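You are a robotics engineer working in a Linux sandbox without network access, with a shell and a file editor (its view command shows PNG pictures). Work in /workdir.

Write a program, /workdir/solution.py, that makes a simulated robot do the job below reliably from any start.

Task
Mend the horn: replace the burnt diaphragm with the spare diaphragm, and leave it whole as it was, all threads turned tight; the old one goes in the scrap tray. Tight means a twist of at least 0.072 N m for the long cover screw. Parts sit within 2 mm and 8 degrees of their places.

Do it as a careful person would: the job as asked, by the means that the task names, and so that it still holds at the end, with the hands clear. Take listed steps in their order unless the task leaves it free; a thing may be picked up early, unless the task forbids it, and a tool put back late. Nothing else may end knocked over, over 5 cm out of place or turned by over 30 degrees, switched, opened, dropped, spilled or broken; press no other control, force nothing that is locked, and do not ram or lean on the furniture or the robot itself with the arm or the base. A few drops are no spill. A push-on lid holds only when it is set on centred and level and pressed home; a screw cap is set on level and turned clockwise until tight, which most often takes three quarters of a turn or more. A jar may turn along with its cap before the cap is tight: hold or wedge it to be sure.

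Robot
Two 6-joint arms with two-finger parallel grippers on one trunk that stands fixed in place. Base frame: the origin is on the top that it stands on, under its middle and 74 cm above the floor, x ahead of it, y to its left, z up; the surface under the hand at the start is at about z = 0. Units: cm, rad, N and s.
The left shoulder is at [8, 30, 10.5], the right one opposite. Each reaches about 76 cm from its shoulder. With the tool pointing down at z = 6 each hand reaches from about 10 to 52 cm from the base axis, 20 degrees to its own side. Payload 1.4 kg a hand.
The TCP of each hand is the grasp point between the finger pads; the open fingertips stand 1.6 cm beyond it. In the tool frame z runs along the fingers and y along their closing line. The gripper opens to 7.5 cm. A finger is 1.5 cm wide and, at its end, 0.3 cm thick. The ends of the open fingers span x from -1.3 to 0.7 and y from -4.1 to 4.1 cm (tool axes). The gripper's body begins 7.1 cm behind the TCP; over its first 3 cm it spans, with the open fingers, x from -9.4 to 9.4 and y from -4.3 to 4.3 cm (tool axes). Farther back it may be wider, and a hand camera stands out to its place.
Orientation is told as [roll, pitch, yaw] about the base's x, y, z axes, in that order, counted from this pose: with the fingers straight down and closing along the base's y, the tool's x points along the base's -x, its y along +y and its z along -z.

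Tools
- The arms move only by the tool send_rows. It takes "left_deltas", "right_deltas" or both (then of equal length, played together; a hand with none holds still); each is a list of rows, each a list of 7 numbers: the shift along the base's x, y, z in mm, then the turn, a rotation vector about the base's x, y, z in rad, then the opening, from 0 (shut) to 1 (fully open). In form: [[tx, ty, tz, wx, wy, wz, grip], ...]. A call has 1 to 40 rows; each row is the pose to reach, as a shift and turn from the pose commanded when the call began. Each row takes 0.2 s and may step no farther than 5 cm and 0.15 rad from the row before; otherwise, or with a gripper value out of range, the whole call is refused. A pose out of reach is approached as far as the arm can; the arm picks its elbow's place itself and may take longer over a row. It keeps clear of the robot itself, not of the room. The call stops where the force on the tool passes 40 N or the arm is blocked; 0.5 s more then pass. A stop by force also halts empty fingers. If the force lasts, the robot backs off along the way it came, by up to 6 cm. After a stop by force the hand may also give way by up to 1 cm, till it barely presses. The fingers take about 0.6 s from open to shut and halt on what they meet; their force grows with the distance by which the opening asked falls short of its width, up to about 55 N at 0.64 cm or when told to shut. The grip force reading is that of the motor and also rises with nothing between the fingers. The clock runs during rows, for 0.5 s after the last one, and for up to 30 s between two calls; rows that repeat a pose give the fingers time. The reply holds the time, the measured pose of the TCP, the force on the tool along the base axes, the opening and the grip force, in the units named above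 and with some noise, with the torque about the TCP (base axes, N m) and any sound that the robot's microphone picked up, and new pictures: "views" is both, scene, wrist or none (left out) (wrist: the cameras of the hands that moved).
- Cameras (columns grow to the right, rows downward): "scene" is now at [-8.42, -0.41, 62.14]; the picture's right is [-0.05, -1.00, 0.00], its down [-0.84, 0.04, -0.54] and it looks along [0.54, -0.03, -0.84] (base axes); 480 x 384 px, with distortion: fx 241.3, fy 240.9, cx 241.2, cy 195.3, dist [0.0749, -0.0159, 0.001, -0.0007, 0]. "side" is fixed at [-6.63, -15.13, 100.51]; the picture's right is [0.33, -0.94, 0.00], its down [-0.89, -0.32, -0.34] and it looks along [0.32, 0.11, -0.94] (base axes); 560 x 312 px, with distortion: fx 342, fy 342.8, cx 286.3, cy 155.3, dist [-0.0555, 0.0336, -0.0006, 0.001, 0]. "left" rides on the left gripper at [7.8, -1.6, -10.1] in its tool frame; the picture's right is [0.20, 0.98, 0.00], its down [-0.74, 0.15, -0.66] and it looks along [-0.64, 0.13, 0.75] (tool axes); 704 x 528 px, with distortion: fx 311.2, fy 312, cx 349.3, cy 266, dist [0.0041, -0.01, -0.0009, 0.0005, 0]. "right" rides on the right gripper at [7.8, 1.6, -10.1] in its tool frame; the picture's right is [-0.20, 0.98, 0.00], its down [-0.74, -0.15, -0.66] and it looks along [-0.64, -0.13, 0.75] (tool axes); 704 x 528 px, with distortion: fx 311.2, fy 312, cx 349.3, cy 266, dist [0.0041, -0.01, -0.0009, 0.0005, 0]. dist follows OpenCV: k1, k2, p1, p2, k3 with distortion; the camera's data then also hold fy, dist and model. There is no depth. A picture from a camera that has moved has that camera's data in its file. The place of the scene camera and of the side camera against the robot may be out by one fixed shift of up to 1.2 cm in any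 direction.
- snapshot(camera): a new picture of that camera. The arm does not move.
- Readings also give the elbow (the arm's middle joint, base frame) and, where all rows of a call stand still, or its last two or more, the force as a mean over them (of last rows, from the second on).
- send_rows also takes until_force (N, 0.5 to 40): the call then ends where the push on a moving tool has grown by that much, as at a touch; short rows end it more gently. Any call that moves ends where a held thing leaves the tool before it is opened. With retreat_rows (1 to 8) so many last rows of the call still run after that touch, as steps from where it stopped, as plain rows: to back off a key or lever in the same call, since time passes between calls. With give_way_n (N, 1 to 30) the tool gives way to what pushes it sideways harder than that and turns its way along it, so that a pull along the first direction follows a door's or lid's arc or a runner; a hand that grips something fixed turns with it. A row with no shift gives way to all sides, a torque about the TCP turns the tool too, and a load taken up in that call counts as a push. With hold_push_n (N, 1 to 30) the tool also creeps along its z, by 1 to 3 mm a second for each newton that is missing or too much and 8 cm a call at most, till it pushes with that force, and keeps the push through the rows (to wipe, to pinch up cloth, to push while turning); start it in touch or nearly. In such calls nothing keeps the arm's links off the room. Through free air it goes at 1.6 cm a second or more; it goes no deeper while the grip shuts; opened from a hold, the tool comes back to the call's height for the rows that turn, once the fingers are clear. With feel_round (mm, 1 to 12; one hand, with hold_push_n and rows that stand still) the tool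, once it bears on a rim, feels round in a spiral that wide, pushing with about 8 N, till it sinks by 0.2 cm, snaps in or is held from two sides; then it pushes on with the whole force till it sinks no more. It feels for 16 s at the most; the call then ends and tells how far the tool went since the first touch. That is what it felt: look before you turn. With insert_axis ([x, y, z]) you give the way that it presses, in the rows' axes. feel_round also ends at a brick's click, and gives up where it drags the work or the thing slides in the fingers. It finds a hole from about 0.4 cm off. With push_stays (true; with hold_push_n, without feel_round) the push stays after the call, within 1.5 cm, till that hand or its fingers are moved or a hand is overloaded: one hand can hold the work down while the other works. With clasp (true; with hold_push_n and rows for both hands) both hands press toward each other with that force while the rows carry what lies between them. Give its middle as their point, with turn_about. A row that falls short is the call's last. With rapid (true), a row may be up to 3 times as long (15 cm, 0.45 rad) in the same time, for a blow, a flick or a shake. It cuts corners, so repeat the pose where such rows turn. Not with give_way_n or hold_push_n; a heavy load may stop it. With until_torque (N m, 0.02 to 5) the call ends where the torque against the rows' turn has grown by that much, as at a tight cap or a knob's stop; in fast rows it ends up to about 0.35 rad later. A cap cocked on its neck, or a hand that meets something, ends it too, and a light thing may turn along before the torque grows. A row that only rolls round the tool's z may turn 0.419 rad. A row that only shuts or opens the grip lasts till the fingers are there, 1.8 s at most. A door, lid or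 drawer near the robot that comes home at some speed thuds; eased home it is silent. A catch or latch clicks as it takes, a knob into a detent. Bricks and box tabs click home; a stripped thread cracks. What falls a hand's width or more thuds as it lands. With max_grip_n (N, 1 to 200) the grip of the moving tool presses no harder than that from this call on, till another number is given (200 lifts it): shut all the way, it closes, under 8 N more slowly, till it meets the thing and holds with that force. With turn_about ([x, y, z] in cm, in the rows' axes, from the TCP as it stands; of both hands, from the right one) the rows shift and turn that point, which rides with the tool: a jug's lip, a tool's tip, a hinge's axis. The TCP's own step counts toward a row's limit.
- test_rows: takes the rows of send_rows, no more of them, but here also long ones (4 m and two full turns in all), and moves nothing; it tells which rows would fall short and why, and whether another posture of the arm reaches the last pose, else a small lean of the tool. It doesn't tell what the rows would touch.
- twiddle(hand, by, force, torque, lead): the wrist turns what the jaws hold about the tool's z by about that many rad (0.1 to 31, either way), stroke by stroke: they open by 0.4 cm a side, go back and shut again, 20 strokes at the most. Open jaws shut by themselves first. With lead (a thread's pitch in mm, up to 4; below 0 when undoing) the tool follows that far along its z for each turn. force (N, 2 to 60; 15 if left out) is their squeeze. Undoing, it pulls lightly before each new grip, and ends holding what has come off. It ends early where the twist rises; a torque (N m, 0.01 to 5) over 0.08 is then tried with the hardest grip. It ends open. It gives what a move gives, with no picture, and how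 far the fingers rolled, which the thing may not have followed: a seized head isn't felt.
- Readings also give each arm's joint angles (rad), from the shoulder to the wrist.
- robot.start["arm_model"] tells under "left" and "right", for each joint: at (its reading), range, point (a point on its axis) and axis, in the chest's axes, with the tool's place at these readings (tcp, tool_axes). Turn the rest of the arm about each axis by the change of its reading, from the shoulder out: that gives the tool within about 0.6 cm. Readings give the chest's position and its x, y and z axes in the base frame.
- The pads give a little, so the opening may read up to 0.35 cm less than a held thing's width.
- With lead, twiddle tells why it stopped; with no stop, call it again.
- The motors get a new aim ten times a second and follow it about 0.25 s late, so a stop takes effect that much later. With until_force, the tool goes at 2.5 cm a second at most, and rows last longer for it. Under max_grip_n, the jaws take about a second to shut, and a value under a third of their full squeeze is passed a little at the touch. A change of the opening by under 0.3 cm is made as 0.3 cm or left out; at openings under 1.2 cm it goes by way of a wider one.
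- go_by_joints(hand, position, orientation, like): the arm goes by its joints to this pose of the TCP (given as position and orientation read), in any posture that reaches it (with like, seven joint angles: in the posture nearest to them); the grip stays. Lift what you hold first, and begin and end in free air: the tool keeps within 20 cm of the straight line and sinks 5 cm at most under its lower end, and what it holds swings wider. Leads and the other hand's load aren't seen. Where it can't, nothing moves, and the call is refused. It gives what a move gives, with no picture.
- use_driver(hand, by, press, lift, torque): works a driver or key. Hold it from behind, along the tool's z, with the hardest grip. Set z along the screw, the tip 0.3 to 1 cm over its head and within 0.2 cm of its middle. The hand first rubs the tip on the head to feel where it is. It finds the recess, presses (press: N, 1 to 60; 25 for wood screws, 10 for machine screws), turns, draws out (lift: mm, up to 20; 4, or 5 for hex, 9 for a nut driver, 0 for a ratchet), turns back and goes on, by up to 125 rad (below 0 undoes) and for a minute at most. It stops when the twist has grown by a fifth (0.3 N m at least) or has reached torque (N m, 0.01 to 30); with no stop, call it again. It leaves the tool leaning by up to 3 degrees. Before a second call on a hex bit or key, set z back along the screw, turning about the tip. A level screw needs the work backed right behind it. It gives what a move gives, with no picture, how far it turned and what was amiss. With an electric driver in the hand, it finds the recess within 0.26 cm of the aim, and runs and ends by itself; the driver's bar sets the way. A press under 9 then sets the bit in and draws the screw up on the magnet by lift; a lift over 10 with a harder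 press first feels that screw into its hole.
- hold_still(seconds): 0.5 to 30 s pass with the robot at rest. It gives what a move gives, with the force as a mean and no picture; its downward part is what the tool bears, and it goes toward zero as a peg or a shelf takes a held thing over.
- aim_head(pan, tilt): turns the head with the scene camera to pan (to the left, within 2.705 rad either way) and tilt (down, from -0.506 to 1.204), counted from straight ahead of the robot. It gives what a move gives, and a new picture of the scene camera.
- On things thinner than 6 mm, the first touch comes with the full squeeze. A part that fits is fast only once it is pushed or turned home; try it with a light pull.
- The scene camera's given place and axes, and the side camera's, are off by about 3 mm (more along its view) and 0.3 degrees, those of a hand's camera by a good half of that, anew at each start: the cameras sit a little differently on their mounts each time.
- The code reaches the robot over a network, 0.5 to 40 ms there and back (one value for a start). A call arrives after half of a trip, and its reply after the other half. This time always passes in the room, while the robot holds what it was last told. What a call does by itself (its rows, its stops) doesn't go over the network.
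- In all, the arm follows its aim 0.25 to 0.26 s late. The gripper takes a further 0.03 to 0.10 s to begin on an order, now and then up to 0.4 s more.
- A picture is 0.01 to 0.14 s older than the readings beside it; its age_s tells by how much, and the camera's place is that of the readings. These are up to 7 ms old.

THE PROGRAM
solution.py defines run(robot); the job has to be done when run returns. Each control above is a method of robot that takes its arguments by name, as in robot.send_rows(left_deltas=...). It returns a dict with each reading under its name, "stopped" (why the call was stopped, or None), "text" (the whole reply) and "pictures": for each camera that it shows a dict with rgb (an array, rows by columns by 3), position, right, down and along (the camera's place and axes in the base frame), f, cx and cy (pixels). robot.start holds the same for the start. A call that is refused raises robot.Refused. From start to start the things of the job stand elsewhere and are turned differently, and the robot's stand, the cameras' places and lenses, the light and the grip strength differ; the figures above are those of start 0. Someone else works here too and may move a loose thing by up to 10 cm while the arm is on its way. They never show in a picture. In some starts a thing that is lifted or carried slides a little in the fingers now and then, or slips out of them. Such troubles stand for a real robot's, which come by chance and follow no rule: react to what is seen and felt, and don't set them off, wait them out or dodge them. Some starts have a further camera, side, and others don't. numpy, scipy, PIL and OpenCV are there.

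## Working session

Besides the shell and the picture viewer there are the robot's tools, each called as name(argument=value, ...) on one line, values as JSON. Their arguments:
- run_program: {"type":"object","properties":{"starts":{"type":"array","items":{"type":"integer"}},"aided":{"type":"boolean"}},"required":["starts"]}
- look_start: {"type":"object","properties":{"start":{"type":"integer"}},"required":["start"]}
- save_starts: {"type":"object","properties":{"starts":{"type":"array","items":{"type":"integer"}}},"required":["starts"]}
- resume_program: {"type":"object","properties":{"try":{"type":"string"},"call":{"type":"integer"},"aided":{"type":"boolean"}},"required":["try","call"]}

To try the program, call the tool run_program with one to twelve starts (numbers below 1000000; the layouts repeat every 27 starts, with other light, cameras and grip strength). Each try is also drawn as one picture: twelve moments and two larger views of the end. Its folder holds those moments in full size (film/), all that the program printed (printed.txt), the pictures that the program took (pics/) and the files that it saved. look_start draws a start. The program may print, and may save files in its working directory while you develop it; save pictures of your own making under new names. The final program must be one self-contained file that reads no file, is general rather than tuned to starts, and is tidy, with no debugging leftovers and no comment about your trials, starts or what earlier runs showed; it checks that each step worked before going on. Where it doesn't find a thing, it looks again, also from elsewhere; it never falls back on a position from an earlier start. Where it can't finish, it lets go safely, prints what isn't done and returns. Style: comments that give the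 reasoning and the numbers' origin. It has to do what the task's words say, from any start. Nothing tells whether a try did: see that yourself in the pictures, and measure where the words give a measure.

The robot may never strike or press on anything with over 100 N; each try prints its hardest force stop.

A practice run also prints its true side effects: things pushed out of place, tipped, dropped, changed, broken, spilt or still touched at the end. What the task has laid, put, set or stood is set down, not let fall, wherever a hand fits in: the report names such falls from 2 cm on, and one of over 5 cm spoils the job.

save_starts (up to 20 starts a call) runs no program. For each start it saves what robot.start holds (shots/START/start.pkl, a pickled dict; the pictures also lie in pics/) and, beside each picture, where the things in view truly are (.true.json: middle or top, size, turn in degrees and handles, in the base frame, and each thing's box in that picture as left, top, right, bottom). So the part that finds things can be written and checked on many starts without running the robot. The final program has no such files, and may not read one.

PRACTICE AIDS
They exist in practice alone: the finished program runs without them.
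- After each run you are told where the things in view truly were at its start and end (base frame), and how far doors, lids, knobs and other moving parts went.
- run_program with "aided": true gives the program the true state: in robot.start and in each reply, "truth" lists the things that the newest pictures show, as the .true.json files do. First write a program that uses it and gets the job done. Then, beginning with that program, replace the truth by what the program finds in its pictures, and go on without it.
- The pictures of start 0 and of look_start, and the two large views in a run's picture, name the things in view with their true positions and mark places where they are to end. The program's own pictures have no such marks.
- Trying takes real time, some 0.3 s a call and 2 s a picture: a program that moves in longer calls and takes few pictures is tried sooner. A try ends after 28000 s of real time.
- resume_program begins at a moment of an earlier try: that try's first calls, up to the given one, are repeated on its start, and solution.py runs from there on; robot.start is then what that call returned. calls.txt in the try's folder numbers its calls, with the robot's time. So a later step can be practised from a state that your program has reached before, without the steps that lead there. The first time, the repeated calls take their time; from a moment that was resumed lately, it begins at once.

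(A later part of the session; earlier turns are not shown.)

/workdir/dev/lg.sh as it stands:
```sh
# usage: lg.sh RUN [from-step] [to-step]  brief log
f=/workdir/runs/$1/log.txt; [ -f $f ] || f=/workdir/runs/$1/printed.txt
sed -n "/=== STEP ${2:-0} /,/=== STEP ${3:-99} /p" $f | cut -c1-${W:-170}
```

```bash
cd /workdir && cat dev/tt.py; W=150 bash dev/lg.sh 046_start23 11 12 | grep -v " horn " | head -64
```

```text
import pickle,glob,sys,numpy as np
np.set_printoptions(precision=1,suppress=True,linewidth=200)
run,a,b=sys.argv[1],int(sys.argv[2]),int(sys.argv[3])
for f in sorted(glob.glob(f'/workdir/runs/{run}/fits/*_driver.pkl')):
    n=int(f.split('/')[-1][:3])
    if not a<=n<=b: continue
    T=pickle.load(open(f,'rb'))['truth']
    d=[t for t in T if 'shaft' in t['name'] and 'electric' in t['name']]
    S=[t for t in T if 'screw' in t['name'] and 'driver' not in t['name'] and 'block' not in t['name']]
    if not d or not S: continue
    tip=np.array(d[0]['pivot']); s=min(S,key=lambda t:np.linalg.norm(np.array(t['centre'])[:2]-tip[:2]))
    if tip[2]<11.9: print(n,'tip-screw mm',(tip-s['centre'])[:2]*10,'tip z %.2f'%tip[2],'screw',s['centre'],s.get('tilt'))
=== STEP 11 tighten the cover screws call 495 t 793.4 real 1083
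> inspect(horn, left) #495 t793
> drive(2, True) #498 t801
 > aim_driver(2, 11.45, (0,0)) #498 t801
  .  500 r driver 0.97/118 step [ 0.6 -0.1 -0.1 -0.  -0.2 -0. ] sd [2.6 0.6 1.1 0.2 0.9 0.3] ERR [5.  3.7 1.2] mm tilt [0.2 0. ]
  .  502 l driver 1.00/123 step [-0.1 -2.7 -0.8 -0.1  0.3 -0.3] sd [1.8 2.6 1.7 0.3 0.6 0.5] ERR [6.5 1.6 0.4] mm tilt [0.4 0.3]
  .  505 l driver 0.96/105 step [-0.6  1.3 -0.3 -0.1 -0.1  0.1] sd [0.7 1.4 0.8 0.3 0.3 0.4] ERR [6.1 1.2 0.4] mm tilt [0.4 0.2]
  = right.settle([31.81 -7.82 28.05], (0.05,0.05,0.25), 0.03, [12.26  0.   11.15]) True at [31.83 -7.68 27.98] w 4.19 F [1.0, 0.7, -1.8] calls 4
  .  510 l driver 0.97/96 step [-0.1 -0.2 -0.2 -0.  -0.  -0. ] sd [0.5 0.6 0.4 0.2 0.2 0.3] ERR [5.6 1.3 0.2] mm tilt [ 0.2 -0. ]
 < aim_driver True
 > run_driver(2, 11.10, True) #510 t821
  = right.dip(-1.03, [12.25  0.   11.15]) 0.25 at [32.17 -7.49 27.42] w 4.19 F [-1.2, -2.3, 2.1] calls 3
  p (2, 4, 4) tip [ 0.11 -0.23 10.89] F [-1.2, -1.0, -1.5] [0.04, -0.03, -0.07]
  .  515 l driver 0.93/102 step [-0.2  0.3  0.  -0.  -0.   0. ] sd [0.9 0.9 0.9 0.2 0.3 0.3] ERR [5.6 0.3 0.3] mm tilt [0.3 0.1]
  p (7, 7) tip [ 0.12 -0.28 10.91] F [0.5, 1.2, 2.2] [0.06, -0.14, 0.02]
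  p (10, 10) tip [ 0.14 -0.34 10.93] F [0.9, 0.4, 5.9] [0.05, -0.02, -0.03]
  p (13, 13) tip [ 0.15 -0.35 10.86] F [0.4, 0.4, 7.3] [-0.03, -0.02, 0.01]
  p (17, 17) tip [ 0.15 -0.53 10.76] F [-0.9, 0.3, 12.0] [-0.02, 0.17, 0.01]
  p (17, 17) tip [ 0.13 -0.53 10.65] F [1.1, 0.3, 10.8] [-0.04, -0.01, -0.04]
  p (17, 17) tip [ 0.14 -0.52 10.52] F [0.8, 0.9, 10.0] [0.03, -0.11, 0.01]
   ## 522 heard: click
  p (17, 17) tip [ 0.11 -0.52 10.45] F [0.4, -0.2, 9.2] [0.01, -0.05, 0.1]
  p (13, 10, 7, 5, 5) tip [ 0.11 -0.29 10.43] F [1.8, 2.2, 3.2] [0.02, 0.16, 0.0]
  .  524 l driver 0.93/107 step [-0.3  0.4 -0.2  0.1  0.1 -0.1] sd [2.  2.1 2.1 0.3 0.5 0.4] ERR [6.4 0.9 0.4] mm tilt [-0.1  0.3]
  p (3, 0, 0) tip [-0.   -0.19 10.37] F [1.2, -0.7, -2.5] [0.04, 0.05, 0.01]
  = right.dip(1.93, [12.25  0.   11.15]) 0.05 at [31.32 -7.96 28.88] w 4.19 F [0.9, 0.5, -2.4] calls 3
 < run_driver False
 > aim_driver(2, 11.45, (0,0)) #528 t840
  .  530 r driver 0.96/110 step [ 0.1  0.   0.1  0.  -0.1 -0. ] sd [2.6 0.6 1.1 0.2 0.9 0.3] ERR [5.8 1.7 0.3] mm tilt [ 0.3 -0.2]
  .  531 l driver 0.95/99 step [ 0.1 -0.2  0.4  0.  -0.   0. ] sd [1.7 1.3 1.1 0.3 0.5 0.4] ERR [6.1 1.7 0.6] mm tilt [ 0.3 -0.2]
  .  534 l driver 1.00/127 step [ 0.6 -0.  -0.3 -0.   0.3  0.2] sd [1.1 1.1 0.7 0.3 0.3 0.3] ERR [5.3 2.7 0.7] mm tilt [0.2 0.1]
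  = right.settle([31.81 -7.81 28.04], (0.05,0.05,0.25), 0.03, [12.26  0.01 11.14]) True at [31.87 -7.75 28.07] w 4.19 F [1.3, 0.1, -2.8] calls 3
  .  538 l driver 1.00/126 step [ 0.2 -0.2  0.2 -0.   0.1  0. ] sd [0.4 0.7 0.5 0.2 0.2 0.3] ERR [6.5 1.7 0.4] mm tilt [0.1 0.2]
 < aim_driver True
 > run_driver(2, 11.10, True) #538 t854
  = right.dip(-1.15, [12.26  0.01 11.13]) 0.11 at [32.36 -7.29 27.2 ] w 4.19 F [-1.6, -1.8, -3.2] calls 3
  p (2, 4, 4) tip [ 0.25  0.13 10.69] F [-1.2, -1.6, 2.8] [-0.14, 0.07, -0.03]
  .  543 l driver 1.00/107 step [ 0.5 -0.3  0.4  0.  -0.1  0. ] sd [0.8 0.9 0.9 0.2 0.2 0.3] ERR [7.1 1.1 0.8] mm tilt [-0.2  0. ]
  p (3, 0, 0) tip [ 0.29  0.23 10.72] F [-1.1, -1.1, -3.0] [0.0, 0.02, 0.02]
  = right.dip(1.58, [12.26  0.01 11.13]) 0.11 at [31.74 -7.82 28.9 ] w 4.19 F [0.7, 0.8, -4.0] calls 3
 < run_driver False
 > aim_driver(2, 11.45, (0.12,0)) #547 t864
  .  549 r driver 0.96/117 step [-0.  -0.1 -0.  -0.  -0.  -0. ] sd [2.6 0.6 1.1 0.2 0.9 0.3] ERR [5.9 2.7 0.3] mm tilt [-0.  0.]
  .  550 l driver 1.00/105 step [ 0.2 -0.6  0.1 -0.   0.1 -0. ] sd [1.4 1.1 1.1 0.2 0.5 0.3] ERR [6.4 2.4 0.4] mm tilt [-0.   0.1]
  .  553 l driver 0.96/103 step [-0.5  0.5 -0.5  0.  -0.  -0. ] sd [0.7 1.  0.7 0.3 0.2 0.3] ERR [6.1 1.7 0.8] mm tilt [0.3 0.1]
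  = right.settle([31.93 -7.82 28.04], (0.05,0.05,0.25), 0.03, [12.27 -0.01 11.13]) True at [31.89 -7.86 28.01] w 4.19 F [1.4, 1.2, -1.0] calls 8
  .  562 l driver 0.94/101 step [-0.4  0.3 -0.1 -0.  -0.   0. ] sd [0.5 0.6 0.4 0.2 0.2 0.3] ERR [6.6 2.3 0.4] mm tilt [ 0.5 -0.1]
 < aim_driver True
 > run_driver(2, 11.10, True) #562 t882
  = right.dip(-1.05, [12.27 -0.01 11.13]) 0.23 at [32.2  -7.6  27.09] w 4.19 F [-2.0, -2.3, -4.0] calls 3
  p (2, 4, 4) tip [ 0.12 -0.24 10.5 ] F [-0.8, -0.2, -1.6] [0.05, -0.1, 0.03]
  .  567 l driver 0.93/105 step [-0.4  0.5 -0.  -0.  -0.   0. ] sd [0.8 0.9 0.9 0.2 0.3 0.3] ERR [6.5 1.3 0.3] mm tilt [-0.1  0.2]
  p (7, 7) tip [ 0.06 -0.24 10.52] F [0.6, 1.2, 2.1] [0.03, -0.05, -0.03]
  p (10, 10) tip [ 0.09 -0.27 10.44] F [0.8, 0.7, 3.6] [0.12, -0.15, 0.1]
   ## 570 heard: click
  p (13, 13) tip [ 0.17 -0.36 10.45] F [-0.5, -0.6, 7.6] [-0.06, 0.08, 0.38]
  p (13, 10, 7, 5, 5) tip [ 0.1  -0.22 10.41] F [0.0, -0.1, 0.9] [-0.03, 0.08, 0.0]
  .  572 l driver 0.93/105 step [-0.3  0.2 -0.1  0.   0.  -0.1] sd [1.5 1.6 1.5 0.3 0.4 0.4] ERR [6.6 1.3 0.4] mm tilt [0.3 0.6]
  p (3, 0, 0) tip [ 0.02 -0.18 10.38] F [0.6, -0.1, -2.4] [0.03, 0.07, 0.04]
  = right.dip(1.92, [12.27 -0.01 11.13]) -0.03 at [31.24 -8.23 29.07] w 4.19 F [0.4, 0.6, -2.0] calls 3
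 < run_driver True
> drive(0, True) #576 t898
 > aim_driver(0, 11.45, (0,0)) #576 t898
  .  578 r driver 0.97/111 step [-0.1  0.1  0.   0.   0.  -0. ] sd [2.6 0.6 1.1 0.2 0.9 0.3] ERR [ 6.4  3.3 -1.2] mm tilt [0.1 0.3]
```

```bash
cd /workdir && wc -l src/*.py && cat src/a_head.py src/c_arm.py
```

```text
    78 src/a_head.py
   492 src/b_vision.py
   436 src/c_arm.py
    65 src/d_models.py
   270 src/e_bench.py
   297 src/f_parts.py
   306 src/g_job.py
    17 src/h_run.py
  1961 total
import collections
import contextlib
import itertools

import cv2
import numpy as np
from scipy.spatial.distance import cdist


# ---------------------------------------------------------------- geometry
# Poses are 4 x 4 matrices; lengths are in cm and angles in rad throughout.

UP = np.array([0., 0., 1.])


def rot(w):
    return cv2.Rodrigues(np.array(w, float))[0]


def rotvec(R):
    sine = np.array([R[2, 1] - R[1, 2], R[0, 2] - R[2, 0], R[1, 0] - R[0, 1]]) / 2
    size = np.linalg.norm(sine)
    angle = np.arctan2(size, (np.trace(R) - 1) / 2)
    return sine * angle / max(size, 1e-12) if angle < 3 else cv2.Rodrigues(np.array(R))[0].ravel()


def frame(R=np.eye(3), p=(0, 0, 0)):
    T = np.eye(4)
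    T[:3, :3], T[:3, 3] = R, p
    return T


def shift(x=0., y=0., z=0.):
    return frame(p=(x, y, z))


def upright(p, yaw=0.):
    return frame(rot(yaw * UP), p)


def inv(T):
    return frame(T[:3, :3].T, -T[:3, :3].T @ T[:3, 3])


def apply(T, points):
    return np.asarray(points, float) @ T[:3, :3].T + T[:3, 3]


def nudge(T, d):
    """T shifted by d[:3] and turned by d[3:], both in its own axes."""
    return T @ frame(rot(d[3:]), d[:3])


def gap(A, B):
    """The nudge that takes A to B."""
    D = inv(A) @ B
    return np.r_[D[:3, 3], rotvec(D[:3, :3])]


def blend(A, B, share):
    return nudge(A, share * gap(A, B))


def yaw_of(T):
    return np.arctan2(T[1, 0], T[0, 0])


def heading_of(hand):
    return np.arctan2(-hand[0, 1], hand[1, 1])


def wrap(angle):
    return (angle + np.pi) % (2 * np.pi) - np.pi


def hand_pose(p, heading, tilt):
    """TCP at p, closing line level, fingers leaning by tilt from straight down toward heading."""
    return frame(rot(heading * UP) @ rot([0, -tilt, 0]) @ np.diag([-1., 1., -1.]), p)


# ---------------------------------------------------------------- what is known of the arms and things

class GiveUp(Exception):
    """A step that can't be finished."""


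class Dropped(GiveUp):
    """A held thing has left the fingers."""


class HeldDown(GiveUp):
    """The cover doesn't come up because a screw is in its thread."""


class Belief:
    """One Kalman filter over the errors of both arms' readings and the poses of the things."""

    def __init__(self):
        self.members, self.cov = [], np.zeros((0, 0))

    def join(self, member, spread):
        """Take in a member with independent errors of that spread; gives its place in the filter."""
        place = slice(len(self.cov), len(self.cov) + len(spread))
        self.cov = np.pad(self.cov, (0, len(spread)))
        self.cov[place, place] = np.diag(np.square(spread))
        self.members.append(member)
        return place

    def update(self, G, doubt, step, doubt_after):
        """Take in a fit that moved the six numbers G @ errors by step and narrowed their doubt."""
        gain = self.cov @ G.T @ np.linalg.inv(doubt)
        self.cov -= gain @ (doubt - doubt_after) @ gain.T
        self.cov = (self.cov + self.cov.T) / 2
        change = gain @ step
        for member in self.members:
            member.correct(change[member.place])


def carried(A, B):
    """The matrix that turns a nudge of pose A into that of a pose B which rides on it."""
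    D = inv(B) @ A
    R = D[:3, :3]
    return np.block([[R, np.cross(D[:3, 3], R.T).T], [np.zeros((3, 3)), R]])


class Thing:
    """A thing with its model. It stands in the room, or rides on a holder: a hand or another thing."""

    def __init__(self, belief, name, solids):
        self.belief, self.name, self.solids = belief, name, solids
        self.corners = np.vstack([solid.corners() for solid in solids])
        self.holder, self.local, self.last_seen = None, None, None
        self.place = belief.join(self, np.zeros(6))

    @property
    def pose(self):
        return self.local if self.holder is None else self.holder.pose @ self.local

    @property
    def found(self):
        return self.local is not None and getattr(self.holder, 'found', True)

    def correct(self, change):
        if self.local is not None:
            self.local = nudge(self.local, change)

    def slopes(self):
        """The nudge of its pose for each error in the filter."""
        G = np.zeros((6, len(self.belief.cov)))
        G[:, self.place] = np.eye(6)
        return G if self.holder is None else G + carried(self.holder.pose, self.pose) @ self.holder.slopes()

    def put(self, pose, spread, holder=None):
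        """Forget what was known: it is within spread of pose, in its holder's axes if it has one."""
        self.holder, self.local = holder, pose
        self.belief.cov[self.place], self.belief.cov[:, self.place] = 0, 0
        self.loosen(spread)

    def hand_to(self, holder):
        """From now on it rides on holder (None: it stands), from where it is believed to be."""
        pose, G = self.pose, self.slopes()
        if holder is not None:
            G = G - carried(holder.pose, pose) @ holder.slopes()
        F = np.eye(len(self.belief.cov))
        F[self.place] = G
        self.belief.cov = F @ self.belief.cov @ F.T
        self.holder, self.local = holder, pose if holder is None else inv(holder.pose) @ pose

    def loosen(self, spread, axes=None):
        """Allow for a move of that spread, in its own axes or in those of the pose axes."""
        turned = np.eye(6) if axes is None else carried(axes, self.pose)
        self.belief.cov[self.place, self.place] += turned * np.square(spread) @ turned.T


# ---------------------------------------------------------------- the arms

SHOULDER = np.eye(6)[1]
PINCH = np.array([0, 0, 1.2])       # the middle of the finger pads in the tool's axes
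WRIST = np.array([-4.4, 0, -16.6])  # where the last two joints' axes meet


def hand_spheres(mirror, width, tips):
    """Spheres (x, y, z, radius in the tool's axes) that fill fingers, body, camera and wrist."""
    spheres = [(x, y, -8.7, 1.7) for x in (-7.8, -5.4, -3, -.8) for y in (-2.8, 0, 2.8)]
    spheres += [(7.8, 1.6 * mirror, -10.1, 3), (3.5, 0, -12, 2.5), (-4.4, 0, -12.5, 4.5), (-4.4, 0, -17, 5.5)]
    for z in (1.6, -.6, -2.6, -4.6, -6.4)[0 if tips else 1:]:
        # A finger is a wedge that widens by 0.93 cm and thickens by 0.27 cm for each cm from its tip.
        back, radius = -.8 - .93 * (1.8 - z), .15 + .135 * (1.8 - z)
        spheres += [(x, side * (width / 2 + radius), z, radius) for side in (-1, 1)
                    for x in np.linspace(back + radius, .7 - radius, int(-back / 2) + 2)]
    return np.array(spheres)


class Arm:
    """One arm: where its hand truly is, and how to get it to a pose in spite of its soft joints."""

    # A joint moves only once its aim leads it by about this much (measured in small steps).
    PLAY = np.array([6.5, 13, 12, 7, 5, 5]) * 1e-3
    # No weight rests on the first joint's gear, so the arm trails that motor by this much (seen by camera).
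    BACKLASH = .0025
    # Stiffness in N cm / rad, from how far each joint gives under the driver's weight.
    STIFFNESS = np.array([80, 80, 80, 10, 10, 10]) * 100.
    COUNT = .0015       # a turn below this can't be told from none

    def __init__(self, robot, belief, side):
        self.robot, self.belief, self.side = robot, belief, side
        self.mirror = 1 if side == 'right' else -1
        model = robot.start['arm_model'][side]
        chest = frame(np.array(robot.start['chest axes']).T, robot.start['chest position'])
        self.joints = [k for k, axis in enumerate(model['axis']) if any(axis)]
        self.zero, self.limits, points, axes = (np.array(model[k], float)[self.joints]
                                                for k in ('at', 'range', 'point', 'axis'))
        self.points = apply(chest, points)
        self.axes = axes @ chest[:3, :3].T / np.linalg.norm(axes, axis=1, keepdims=True)
        u, _, vt = np.linalg.svd(np.array(model['tool_axes'], float).T)
        self.home = chest @ frame(u @ vt, model['tcp'])
        # Each joint truly stands at its reading + an offset + a share of its travel + a give under load
        # + a share of its backlash.
        self.errors = np.zeros(24)
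        self.place = belief.join(self, np.r_[[.015, .025, .025, .045, .045, .045], [.02] * 6, [5e-5] * 6, [.4] * 6])
        self.forces = {}        # name: (point in the tool's axes, force of the hand on it in the base's axes)
        self.other, self.held, self.held_width = None, None, 0.
        self.q, self.slack, self.trim = self.zero, np.zeros(6), np.zeros(6)
        self.read(robot.start)
        self.opening, self.aim = min(1., self.width / 7.5), self.q + self.slack
        view = View(robot.start['pictures'][side])
        self.mount = fit_mount(view, inv(self.chain(self.q)[0]) @ view.pose, self.mirror, self.width)

    def read(self, reply, aims=()):
        # The joints read in steps of 0.1 degree; the pose, read to 0.1 mm and 1 mrad, refines them.
        q = np.array(reply[self.side + '_joint angles'])[self.joints]
        roll, pitch, yaw = reply[self.side + '_orientation']
        turn = rot(yaw * UP) @ rot([0, pitch, 0]) @ rot([roll, 0, 0]) @ np.diag([-1., 1., -1.])
        T, J = self.chain(q)
        weight = np.r_[[.006] * 3, [.0004] * 3] ** -2
        miss = gap(T, frame(turn, reply[self.side + '_position']))
        q = q + np.linalg.solve(J.T * weight @ J + np.eye(6) / .0006 ** 2, J.T * weight @ miss)
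        # The aims on the way here tell on which side of the backlash the arm was left.
        swing, before = self.q[0], self.slack[0]
        for aim in aims:
            swing = np.clip(swing, *(aim[0] - self.trim[0] + self.PLAY[0] * np.array([-1, 1])))
        self.slack[0] = np.clip(q[0] - swing, -self.BACKLASH, self.BACKLASH)
        q = q - self.slack
        # What the error model leaves out grows with the way travelled.
        self.loosen(.004 * np.sqrt(abs(q - self.q)) + .15 * abs(self.slack[0] - before) * np.eye(6)[0])
        self.q, self.width, self.reply = q, reply[self.side + '_gripper_width'], reply

    def correct(self, change):
        self.errors += change

    def loosen(self, spread):
        """Allow for a change of that spread in the joints' offsets."""
        offsets = self.place.start + np.arange(6)
        self.belief.cov[offsets, offsets] += np.square(spread)

    def links(self, q):
        """The tool's pose at joint angles q, and a point and the axis of each joint."""
        T, points, axes = np.eye(4), [], []
        for point, axis, turn in zip(self.points, self.axes, q - self.zero):
            points.append(apply(T, point))
            axes.append(T[:3, :3] @ axis)
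            R = rot(axis * turn)
            T = T @ frame(R, point - R @ point)
        return T @ self.home, np.array(points), np.array(axes)

    def chain(self, q):
        """The tool's pose at joint angles q, and its nudge for each joint's turn."""
        T, points, axes = self.links(q)
        return T, np.vstack([(np.cross(axes, T[:3, 3] - points) @ T[:3, :3]).T, (axes @ T[:3, :3]).T])

    def torques(self, q):
        if not self.forces:
            return np.zeros(6)
        T, J = self.chain(q)
        local = [(point, T[:3, :3].T @ force) for point, force in self.forces.values()]
        return J.T @ sum(np.r_[force, np.cross(point, force)] for point, force in local)

    def terms(self, q):
        return np.array([np.ones(6), q - self.zero, self.torques(q), self.slack])

    def angles(self, q):
        return q + (self.errors.reshape(4, 6) * self.terms(q)).sum(0)

    def truly(self, q):
        return self.chain(self.angles(q))

    @property
    def pose(self):
        return self.truly(self.q)[0]

    def slopes(self):
        G = np.zeros((6, len(self.belief.cov)))
        J = self.truly(self.q)[1]
        G[:, self.place] = np.hstack([J * term for term in self.terms(self.q)])
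        return G

    def solve(self, goal, q=None):
        """The readings at which the hand truly is at goal, or None if it is out of reach."""
        q = self.q if q is None else q
        weight = np.r_[1, 1, 1, 20, 20, 20]
        for _ in range(12):
            T, J = self.truly(q)
            miss, J = gap(T, goal) * weight, J * weight[:, None]
            if np.linalg.norm(miss) < .003:
                return q
            step = np.linalg.solve(J.T @ J + .05 * np.eye(6), J.T @ miss)
            # 0.05 rad short of the limits leaves room for the aim to lead the joint.
            q = np.clip(q + step / max(1, abs(step).max() / .5), self.limits[:, 0] + .05, self.limits[:, 1] - .05)
        return None

    def bearing(self, point):
        """The heading from the arm's foot to a point."""
        return np.arctan2(point[1] - self.points[0, 1], point[0] - self.points[0, 0])

    def folded(self, bearing):
        """Readings with the hand 18 cm out and 28 cm up, leaning by 45 degrees: above all on the table."""
        return np.array([bearing * self.mirror, -.68, 1.75, 1.29, np.pi / 2, 0])

    def reach(self, goal):
        """Like solve, but whatever the arm's present posture.

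        The first guess is in closed form, from the arm model's build: the shoulder lies 2 cm ahead of
        the foot, three links of 26.4, 25.2 and 7.4 cm swing in one plane, and they end in the wrist.
        """
        wrist = apply(goal, WRIST)
        bearing = self.bearing(wrist)
        R = rot(-bearing * UP) @ goal[:3, :3] * [-1, 1, -1]
        pitch, roll, spin = np.arctan2(R[0, 2], R[2, 2]), np.arcsin(R[1, 2].clip(-1, 1)), np.arctan2(R[1, 0], R[1, 1])
        out = np.linalg.norm((wrist - self.points[0])[:2]) - 2 + 7.4 * np.sin(pitch)
        up = wrist[2] - self.points[1, 2] + 7.4 * np.cos(pitch)
        cosine = (out ** 2 + up ** 2 - 26.4 ** 2 - 25.2 ** 2) / (2 * 26.4 * 25.2)
        bend = np.arccos(np.clip(cosine, -1, .99))
        shoulder = np.arctan2(out, up) - np.arctan2(25.2 * np.sin(bend), 26.4 + 25.2 * np.cos(bend))
        q = np.array([bearing * self.mirror, shoulder, bend + .24, np.pi + pitch - shoulder - bend - .24,
                      np.pi / 2 + roll * self.mirror, -spin * self.mirror])
        if cosine > 1.05 or (q < self.limits[:, 0] - .05).any() or (q > self.limits[:, 1] + .05).any():
            return None
        return self.solve(goal, q)

    def spheres(self, q, hand, upper_arm=False):
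        """The spheres of hand, and spheres along the arm, in the base's axes."""
        T, joints, _ = self.links(self.angles(q))
        arm = [np.linspace(joints[k], joints[k + 1], 7) for k in ((1, 2) if upper_arm else (2,))]
        return np.vstack([np.c_[apply(T, hand[:, :3]), hand[:, 3]], np.c_[np.vstack(arm), [5.] * 7 * len(arm)]])

    def hand(self, load=True):
        spheres = hand_spheres(self.mirror, self.width, True)
        if self.held and load:
            corners = apply(self.held.local, self.held.corners)
            spheres = np.vstack([spheres, np.c_[corners, np.zeros(len(corners))]])
        return spheres

    def strain(self, q):
        return self.torques(q) / self.STIFFNESS

    def rows(self, start, stop, pace):
        """The number of even steps from start to stop in each of which the hand shifts and turns by less than pace."""
        speeds = np.array([self.chain(at)[1] @ (stop - start) for at in np.linspace(start, stop, 3)])
        return int((np.linalg.norm(speeds.reshape(3, 2, 3), axis=2) / pace).max()) + 1

    def deltas(self, aims):
        """Joint aims as the robot's rows."""
        base = self.chain(self.aim)[0]
        rows = [[*10 * (T[:3, 3] - base[:3, 3]), *rotvec(T[:3, :3] @ base[:3, :3].T), self.opening]
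                for T, _ in map(self.chain, aims)]
        return {self.side + '_deltas': np.array(rows).tolist()}

    def permits(self, goal):
        """Whether the robot's guard against meeting itself lets the hand come down to goal."""
        aims = [self.reach(shift(z=rise) @ goal) for rise in (4, 0)]
        return all(aim is not None for aim in aims) and 'short' not in self.robot.test_rows(**self.deltas(aims))['text']

    def send(self, aims, **options):
        """Play rows through these joint aims. False if the robot cut the move short."""
        # A row may step 5 cm and 0.15 rad at most, so longer steps are split.
        aims = [aim for a, b in zip([self.aim, *aims], aims)
                for aim in np.linspace(a, b, self.rows(a, b, (4.5, .135)) + 1)[1:]]
        for first in range(0, len(aims), 40):
            some = aims[first:first + 40]
            reply = self.robot.send_rows(**self.deltas(some), **options)
            self.read(reply, [] if reply['stopped'] else some)
            self.aim = some[-1]
            for arm in (self, self.other) if reply['stopped'] else ():
                # After a stop the robot aims both arms at where they stand.
                arm.aim = arm.q + arm.slack
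            self.other.read(reply)
            if self.held and self.width < self.held_width - .8:
                raise Dropped(f'the {self.held.name} slipped out of the {self.side} hand')
            if self.reply['stopped']:
                return False
            if 'out of reach' in self.reply['text'] and abs(self.lead()).max() > .03:
                self.aim = self.rest()
                return False
        return True

    def lead(self):
        return self.aim - self.q - self.trim - self.strain(self.q)

    def rest(self):
        """The aim that pulls on no joint, so that none slips."""
        return self.aim - self.lead() + self.slack

    def follow(self, route):
        """Lead the joints through route, each aim ahead by the play in the joint's direction."""
        aims, lead, last, run = [], np.clip(self.lead(), -self.PLAY, self.PLAY), self.q, np.zeros(6)
        for q in route:
            step = np.where(abs(q - last) > self.COUNT / 2, q - last, 0)
            run = np.where(step * run < 0, 0, run) + step
            lead, last = np.where(step, np.sign(step) * self.PLAY, lead), last + step
            aims.append(last + lead + self.trim + self.strain(q))
        if not self.send(aims):
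            return False
        # A joint that has run freely should trail its aim by just the play; what is left over is an offset.
        excess = np.clip(self.lead() - np.sign(run) * self.PLAY, -self.PLAY, self.PLAY)
        self.trim += .3 * excess * (abs(run) > 10 * self.COUNT)
        return True

    def glide(self, stops, pace=2.5):
        """Move through these readings, the hand pace cm a row at most."""
        route, q = [], self.q
        for stop in stops:
            rows = self.rows(q, stop, (pace, .04 * pace))
            # The first row is split as it also takes up the play, the last so that the joints catch up.
            steps = [.4, *range(1, rows), *(rows - np.array([.4, .15, .04, 0]))]
            route += [q + (stop - q) * step / rows for step in steps]
            q = stop
        return self.follow(route)

    def go(self, goal, pace=1.5):
        """A short move to a pose."""
        stop = self.solve(goal)
        if stop is None:
            raise GiveUp(f'the {self.side} hand can not reach {goal[:3, 3].round(1)}')
        return self.glide([stop], pace)

    def settle(self, goal, within, turn, point=PINCH, tries=10):
        """Correct till a point (tool axes) is within those bounds (base axes) of its place at goal.

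        Each joint that is moved lands a reading step or two off, and more if it has to turn back,
        so of all sets of joints the one is moved that promises the smallest miss.
        """
        scale, drag = 1 / np.r_[within, [turn] * 3], 0
        for attempt in range(tries + 1):
            T, J = self.truly(self.q)
            turned = np.kron(np.eye(2), T[:3, :3]) * scale[:, None]
            J = turned @ carried(T, T @ shift(*point)) @ J
            miss = turned @ gap(T @ shift(*point), goal @ shift(*point))
            if abs(miss).max() < 1 or attempt == tries:
                return abs(miss).max() < 1
            lead, options = self.lead() - drag, []
            for chosen in list(itertools.product((0, 1), repeat=6))[1:]:
                A = J * chosen
                step = np.linalg.solve(A.T @ A + np.eye(6) / .03 ** 2, A.T @ miss)
                slack = abs(np.sign(step) * self.PLAY - lead)
                scatter = (A ** 2).sum(0) @ (.5 * self.COUNT + .06 * slack) ** 2
                options.append((np.sum((miss - A @ step) ** 2) + scatter, chosen, step))
            _, chosen, step = min(options)
            eased, before = np.clip(lead, -.6 * self.PLAY, .6 * self.PLAY), self.q
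            self.send([self.aim - lead + np.where(chosen, .85 * step + np.sign(step) * self.PLAY, eased)] * 2)
            # A joint that stuck, or trails by more than the play, is led by that much more next time.
            lead, way = self.lead() - drag, np.sign(self.q - before) * (abs(self.q - before) > 1.5 * self.COUNT) * chosen
            excess = np.where(way, .5 * (lead - way * self.PLAY), lead - np.clip(lead, -self.PLAY, self.PLAY))
            drag += np.clip(excess, -self.PLAY, self.PLAY)

    def lever(self, q, point):
        """How far a point (tool axes) rises for each rad of the shoulder."""
        T, J = self.truly(q)
        return T[2, :3] @ (carried(T, T @ shift(*point)) @ J)[:3, 1]

    def above(self, goal, rise, point=PINCH):
        """The pose from which a dip of that much ends at goal."""
        q = self.reach(goal)
        return shift(z=rise) @ goal if q is None else self.truly(q + SHOULDER * rise / self.lever(q, point))[0]

    def dip(self, rise, point=PINCH, brisk=False):
        """Raise or lower a point (tool axes) by the shoulder alone; gives how far it fell short.

        The shoulder is about level with the work, so this is a nearly plumb move, and as the other
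        joints stay at rest it has none of their sideways scatter. It pushes with some 5 N at most.
        Unless it is to be brisk, it takes the last 5 mm in two further steps so as not to overshoot.
        """
        lever, start = self.lever(self.q, point), self.q
        goal, way = self.q[1] + rise / lever, np.sign(rise / lever)
        aim = self.rest() + SHOULDER * way * self.PLAY[1]
        for share in (1, 1) if brisk else (max(.5, 1 - .5 / max(abs(rise), .01)), .7, 1):
            turn = share * (goal - self.q[1])
            if turn * way < self.COUNT / 2:
                break
            rows = np.linspace(0, turn, int(abs(turn * lever) / (2 if brisk else .4)) + 2)[1:]
            if not self.send([aim + SHOULDER * row for row in [*rows, rows[-1]]]) or way * self.lead()[1] > .035:
                break
            # Another joint that has crept meanwhile is drawn back.
            aim = np.where(SHOULDER, self.aim, self.rest() + 2 * (start - self.q))
        return (goal - self.q[1]) * way * abs(lever)

    def grip(self, width, **options):
        self.opening = float(np.clip(width / 7.5, 0, 1))
        # Under a force limit the fingers may still be on their way when a call ends.
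        for _ in range(5):
            before = self.width
            self.send([self.rest()] * 3, **options)
            if min(abs(self.width - width), abs(self.width - before)) < .15:
                break

    def let_go(self, width):
        self.held, self.forces = None, {}
        self.grip(width)

    def view(self):
        self.send([self.aim], views='wrist')
        view = View(self.reply['pictures'][self.side])
        hide_gripper(view, self.mount, self.mirror, self.width)
        view.pose = self.pose @ self.mount
        return view
```

```bash
cd /workdir && cat src/f_parts.py
```

```text
# ---------------------------------------------------------------- handling the horn's parts

# seat: height of its underside in the horn. grip: height of the pinch on it; the fingers end 0.85 cm
# lower, just above what lies beneath. hover: height over the seat at which it touches nothing yet.
# The weights (N) are reckoned from how far the wrist gives under each.
Part = collections.namedtuple('Part', 'seat grip width opening squeeze hover weight')
DIAPHRAGM = Part(PLATE, 1.5, 5.4, 7.5, 15, .7, .1)
PARTS = {'cover': Part(PLATE, 3.45, 3.9, 5.4, 20, 1.15, .9), 'ring': Part(9., 1.25, 5.4, 7.5, 15, .5, .3),
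         'burnt diaphragm': DIAPHRAGM, 'spare diaphragm': DIAPHRAGM}
LEAN = .6       # the fingers' lean at which the left hand reaches over the horn wherever that stands
SLIDE = np.array([.12, .02, .12, .01, .03, .01])    # how far a part may slide in the fingers (tool axes)

# A way to hold a part: the arm, and the pose of its hand in the part's axes.
Grip = collections.namedtuple('Grip', 'arm pose')


class Fitter(Bench):
    """Moves parts between the horn and the table."""

    def __init__(self, robot):
        super().__init__(robot)
        self.failed = []    # (arm, pose of its hand) of each grip that went wrong

    def seat_of(self, part):
        return self.horn.pose @ shift(z=PARTS[part.name].seat)

    def cramped(self, place):
        """Whether a place is so near an arm's foot that the robot's guard may refuse a grip there."""
        return min(np.linalg.norm(place[:2, 3] - arm.points[0, :2]) for arm in self.arms) < 21

    def opening(self, part, place):
        return PARTS[part.name].width + 1 if self.cramped(place) else PARTS[part.name].opening

    def space(self, part, grip, place):
        """The room round the open hand at a part in that place, and on its way down; -1 if it is out of reach."""
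        arm, pose = grip.arm, place @ grip.pose
        if abs(wrap(heading_of(pose) - arm.bearing(pose[:3, 3]))) > 1.8:
            return -1
        low = arm.reach(pose)
        high = None if low is None else arm.solve(shift(z=4) @ pose, low)
        if high is None:
            return -1
        hand = hand_spheres(arm.mirror, self.opening(part, place), False)
        return self.room(arm, np.linspace(low, high, 3), hand, [part, *self.making_way(arm)]).min()

    def grips(self, part, options, place, needed=.7):
        """The grips (arm, heading, tilt) of options for which there is room with the part in that place.

        The roomiest come first, but those like one that has failed come last.
        """
        def failures(grip):
            return sum(arm is grip.arm and np.linalg.norm(gap(place @ grip.pose, pose) * np.repeat([1, 10], 3)) < 3
                       for arm, pose in self.failed)

        grips = [Grip(arm, hand_pose(PARTS[part.name].grip * UP, heading, tilt) @ shift(*-PINCH))
                 for arm, heading, tilt in options]
        rated = [(min(self.space(part, grip, place), 2), grip) for grip in grips]
        return [grip for space, grip in sorted(rated, key=lambda pair: 5 * failures(pair[1]) - pair[0]) if space > needed]

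    def permitted(self, part, grips):
        """Those of the grips that the robot's guard allows where the part lies."""
        if not self.cramped(part.pose):
            return grips
        for arm in self.arms:
            self.stand_back(arm)
            if not arm.held:
                arm.grip(self.opening(part, part.pose))
        return [grip for grip in grips if grip.arm.permits(part.pose @ grip.pose)]

    def horn_heading(self):
        """The left hand's heading at the horn: straight from its arm, but well off the diaphragm's tabs."""
        return np.clip(self.left.bearing(self.horn.pose[:3, 3]) - yaw_of(self.horn.pose), -1.3, -.9)

    def horn_grips(self, part, place, needed=.7):
        """The left hand's grips on a part in that place that also serve at the horn."""
        options = [(self.left, self.horn_heading() + swing, LEAN) for swing in (0, -.1, .1, -.2, .2)]
        return [grip for grip in self.grips(part, options, place, needed)
                if self.left.reach(shift(z=4) @ self.seat_of(part) @ grip.pose) is not None]

    def any_grips(self, part, arms):
        """The grips by which a part can be lifted from where it lies."""
        if part.holder is self.horn:
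            return self.horn_grips(part, part.pose)
        # Closing within 40 degrees of the line of a diaphragm's tabs would meet the tabs.
        headings = [a for a in np.radians(range(0, 360, 15)) if part not in self.diaphragms or abs(np.sin(a)) > .64]
        options = []
        for arm, tilt in itertools.product(arms, (.3, .1, LEAN, .75, -.2, -.4)):
            ahead = arm.bearing(part.pose[:3, 3]) - yaw_of(part.pose)
            options += [(arm, heading, tilt) for heading in sorted(headings, key=lambda a: abs(wrap(a - ahead)))]
        return self.permitted(part, self.grips(part, options, part.pose))

    def spots(self, part):
        """Free places on the table in easy reach of the left hand, the roomier and nearer first."""
        foot = self.left.points[0] * [1, 1, 0]
        spots = np.array([foot + radius * np.array([np.cos(a), np.sin(a), 0])
                          for radius in range(26, 47, 4) for a in np.arange(-1.5, .9, .1)])
        gaps = [solid.distance(spots) for solid in FIXTURES]
        for thing in self.known(part):
            gaps += [solid.distance(apply(inv(thing.pose), spots)) for solid in thing.solids]
            if thing is self.tray or thing.name in PARTS and thing.holder is None:
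                # The hand's camera needs the 14 cm before each thing that the hand has yet to visit.
                toward = (foot - thing.pose[:3, 3]) / np.linalg.norm(foot - thing.pose[:3, 3])
                gaps.append(cdist(spots, thing.pose[:3, 3] + np.outer([6, 10, 14], toward)).min(1) - 2.5)
        free = np.min(gaps, 0) - abs(part.corners[:, :2]).max()
        cost = .1 * np.linalg.norm(spots - part.pose[:3, 3], axis=1) - np.minimum(free, 4)
        # The table ends beyond y = 50.
        usable = (free > 1.5) & (spots[:, 0] < self.back - 8) & (spots[:, 1] < 50)
        return [spots[k] for k in np.argsort(cost) if usable[k] and not self.cramped(upright(spots[k]))]

    def waiting_place(self, part, grips):
        """One of the grips, and a place for a part from which the left hand can later put it into the horn.

        If no single move turns it far enough, this gives one that turns it part of the way.
        """
        spots = self.spots(part)[:40]
        for needed, turns in ((1.9, (0, .35, -.35, .7, -.7)), (1.1, (0, .35, -.35, .7, -.7, 1.4, -1.4, 2.1, -2.1))):
            for turn, spot in itertools.product(turns, spots):
                place = upright(spot, self.left.bearing(spot) - self.horn_heading() + turn)
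                if abs(turn) > 1 or self.horn_grips(part, place, needed):
                    for grip in grips:
                        if self.space(part, grip, place) > needed:
                            return grip, place
        raise GiveUp(f'there is no room to move the {part.name}')

    def approach(self, part, grip):
        """Bring the open fingers round a part, looking on the way; False if that doesn't come off."""
        arm = grip.arm
        self.stand_back(arm.other)
        self.travel(arm, arm.above(part.pose @ grip.pose, 5))
        arm.grip(self.opening(part, part.pose))
        for rise in (2, 0, None):
            if part not in self.see(arm, *self.sights(part)):
                return False
            if rise is not None:
                arm.go(arm.above(part.pose @ grip.pose, rise), pace=.8)
        arm.settle(part.pose @ grip.pose, (.15, .15, .1), .025)
        return np.linalg.norm(gap(arm.pose, part.pose @ grip.pose)[:3]) < .5

    def sights(self, part):
        return [self.horn, part] if part.holder is self.horn else [part]

    def pick(self, part, grip):
        """Take a part and lift it clear; False if it wasn't where expected or wasn't caught."""
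        arm, size, holder, opening = grip.arm, PARTS[part.name], part.holder, self.opening(part, part.pose)
        if self.approach(part, grip):
            arm.grip(0, max_grip_n=size.squeeze)
            if abs(arm.width - size.width) < .35:
                self.take(arm, part)
                arm.forces['weight'] = (part.local[:3, 3], size.weight * UP)
                # A cover whose screws still hold comes up by their 4 mm of play only.
                if part is not self.cover or arm.dip(1.6) < .7:
                    arm.dip(3)
                    self.check_load(arm, *[holder] * bool(holder))
                    return True
                arm.dip(size.seat - part.pose[2, 3])
                part.hand_to(holder)
                arm.let_go(opening)
                arm.dip(3)
                raise HeldDown('a screw holds the cover down')
            arm.grip(opening)
        self.failed.append((arm, part.pose @ grip.pose))
        arm.dip(3)
        arm.grip(7.5)
        return False

    def take(self, arm, thing):
        """The fingers have closed on a thing, which moves it a little."""
        arm.held, arm.held_width = thing, arm.width
        thing.hand_to(arm)
        thing.loosen([.1, .1, .05, .02, .02, .03])

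    def check_load(self, arm, *others):
        """Look how the held part sits in the fingers now; gives those of the others that were seen."""
        view, part = self.picture(arm), arm.held
        part.loosen(SLIDE, arm.pose @ shift(*PINCH))
        self.fit(view, arm, part)
        return [thing for thing in others if self.fit(view, arm, thing)]

    def set_down(self, arm, place):
        """Stand the held part on the table or in the tray."""
        part = arm.held
        self.travel(arm, arm.above(place @ inv(part.local), 4.5))
        self.check_load(arm)
        arm.go(arm.above(place @ inv(part.local), 1.2))
        # Aiming 2.5 mm too low makes sure of the touch and presses with a newton or two.
        arm.dip(place[2, 3] - part.pose[2, 3] - .25)
        part.put(upright([*part.pose[:2, 3], place[2, 3]], yaw_of(part.pose)), FLAT + [.4, .4, 0, 0, 0, .03])
        arm.let_go(self.opening(part, place))
        arm.dip(3.5)
        self.see(arm, part)
        arm.grip(7.5)

    def sits(self, part, within):
        """Whether a part is within that distance of its seat, and level to 2 degrees and true to 5."""
        miss = gap(self.seat_of(part), part.pose)
        return np.linalg.norm(miss[:3]) < within and np.linalg.norm(miss[3:5]) < .035 and (part is self.ring or abs(miss[5]) < .09)

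    def seat(self, part):
        """Set the held part into the horn and let go; True if it then sits in its place."""
        arm, size = self.left, PARTS[part.name]

        def hover(rise):
            return arm.above(self.seat_of(part) @ inv(part.local), rise, part.local[:3, 3])

        for _ in range(3):
            self.travel(arm, hover(5))
            if self.check_load(arm, self.horn):
                break
            self.inspect(self.horn, arm)
        else:
            raise GiveUp(f'the horn can not be seen past the {part.name}')
        for rise in (2.8, size.hover):
            arm.go(hover(rise), pace=.8)
            self.check_load(arm, self.horn)
        for _ in range(3):
            arm.settle(hover(size.hover), (.06, .06, .15), .012, part.local[:3, 3])
            self.see(arm, self.horn, part)
            if np.linalg.norm((apply(arm.pose, part.local[:3, 3]) - apply(hover(size.hover), part.local[:3, 3]))[:2]) < .09:
                break
        # The cover's screws stand out under it. If it stops while their tips are half caught by the
        # threads, they are wrenched aside and jam in it, so it goes down in one stroke.
        arm.dip(size.seat - part.pose[2, 3] - .05, part.local[:3, 3], brisk=part is self.cover)
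        # A part that has landed on the rim of its seat is eased sideways till it drops in.
        for _ in range(3):
            self.check_load(arm, self.horn)
            if self.sits(part, .13):
                break
            arm.settle(hover(-.05), (.06, .06, .1), .02, part.local[:3, 3], tries=3)
        part.put(shift(z=size.seat) @ upright(0 * UP, yaw_of(inv(self.horn.pose) @ part.pose)), np.repeat([.15, .03], 3), self.horn)
        arm.let_go(size.opening)
        arm.dip(3)
        seen = self.see(arm, self.horn, part)
        arm.grip(7.5)
        # The task allows 2 mm and 8 degrees; the rest is left for the camera's error.
        return part in seen and self.sits(part, .16)

    def nearest_arms(self, part):
        free = [arm for arm in self.arms if not arm.held]
        return sorted(free, key=lambda arm: np.linalg.norm(part.pose[:2, 3] - arm.points[0, :2]))

    def persist(self, part, attempt):
        """Repeat an attempt at a part till it works, finding the part anew each time."""
        for _ in range(7):
            if part.holder is None:
                self.inspect(part, *self.nearest_arms(part))
            try:
                if attempt(part):
                    return
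            except Dropped as trouble:
                print(f'{trouble}; looking for it')
                self.recover(part)
            if part.holder is self.horn:
                self.inspect(self.horn, self.left)
        raise GiveUp(f'the {part.name} could not be moved')

    def recover(self, part):
        """A part has fallen: it is looked for under the hand."""
        arm, part.last_seen = part.holder, part.pose
        part.put(upright([*part.pose[:2, 3], 0], yaw_of(part.pose)), FLAT + [2, 2, 0, 0, 0, .3])
        arm.let_go(7.5)

    def park_part(self, part):
        """Move a part to where it can wait for the left hand."""
        grip, place = self.waiting_place(part, self.any_grips(part, self.nearest_arms(part)))
        if not self.pick(part, grip):
            return False
        self.set_down(grip.arm, place)
        return True

    def make_ready(self, part):
        """True if the left hand can take a part the right way round for the horn; else it is moved."""
        if not self.cramped(part.pose) and self.horn_grips(part, part.pose, 1):
            return True
        self.park_part(part)
        return False

    def scrap(self, part):
        """Lay a part in the middle of the scrap tray."""
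        self.inspect(self.tray, self.left)
        grips = self.any_grips(part, [self.left])
        if not grips or not self.pick(part, grips[0]):
            return False
        self.inspect(self.tray, self.left)
        floor = apply(self.tray.pose, .4 * UP)
        places = [upright(floor, self.left.bearing(floor) - heading_of(grips[0].pose) + turn)
                  for turn in (0, .3, -.3, .6, -.6)]
        self.set_down(self.left, max(places, key=lambda place: min(self.space(part, grips[0], place), 1.3)))
        return abs(gap(self.tray.pose, part.pose)[:2]).max() < 3

    def install(self, part):
        """Put a part into the horn."""
        if part.holder is None and not self.make_ready(part):
            return False
        grips = self.horn_grips(part, part.pose)
        return bool(grips) and self.pick(part, grips[0]) and self.seat(part)
```

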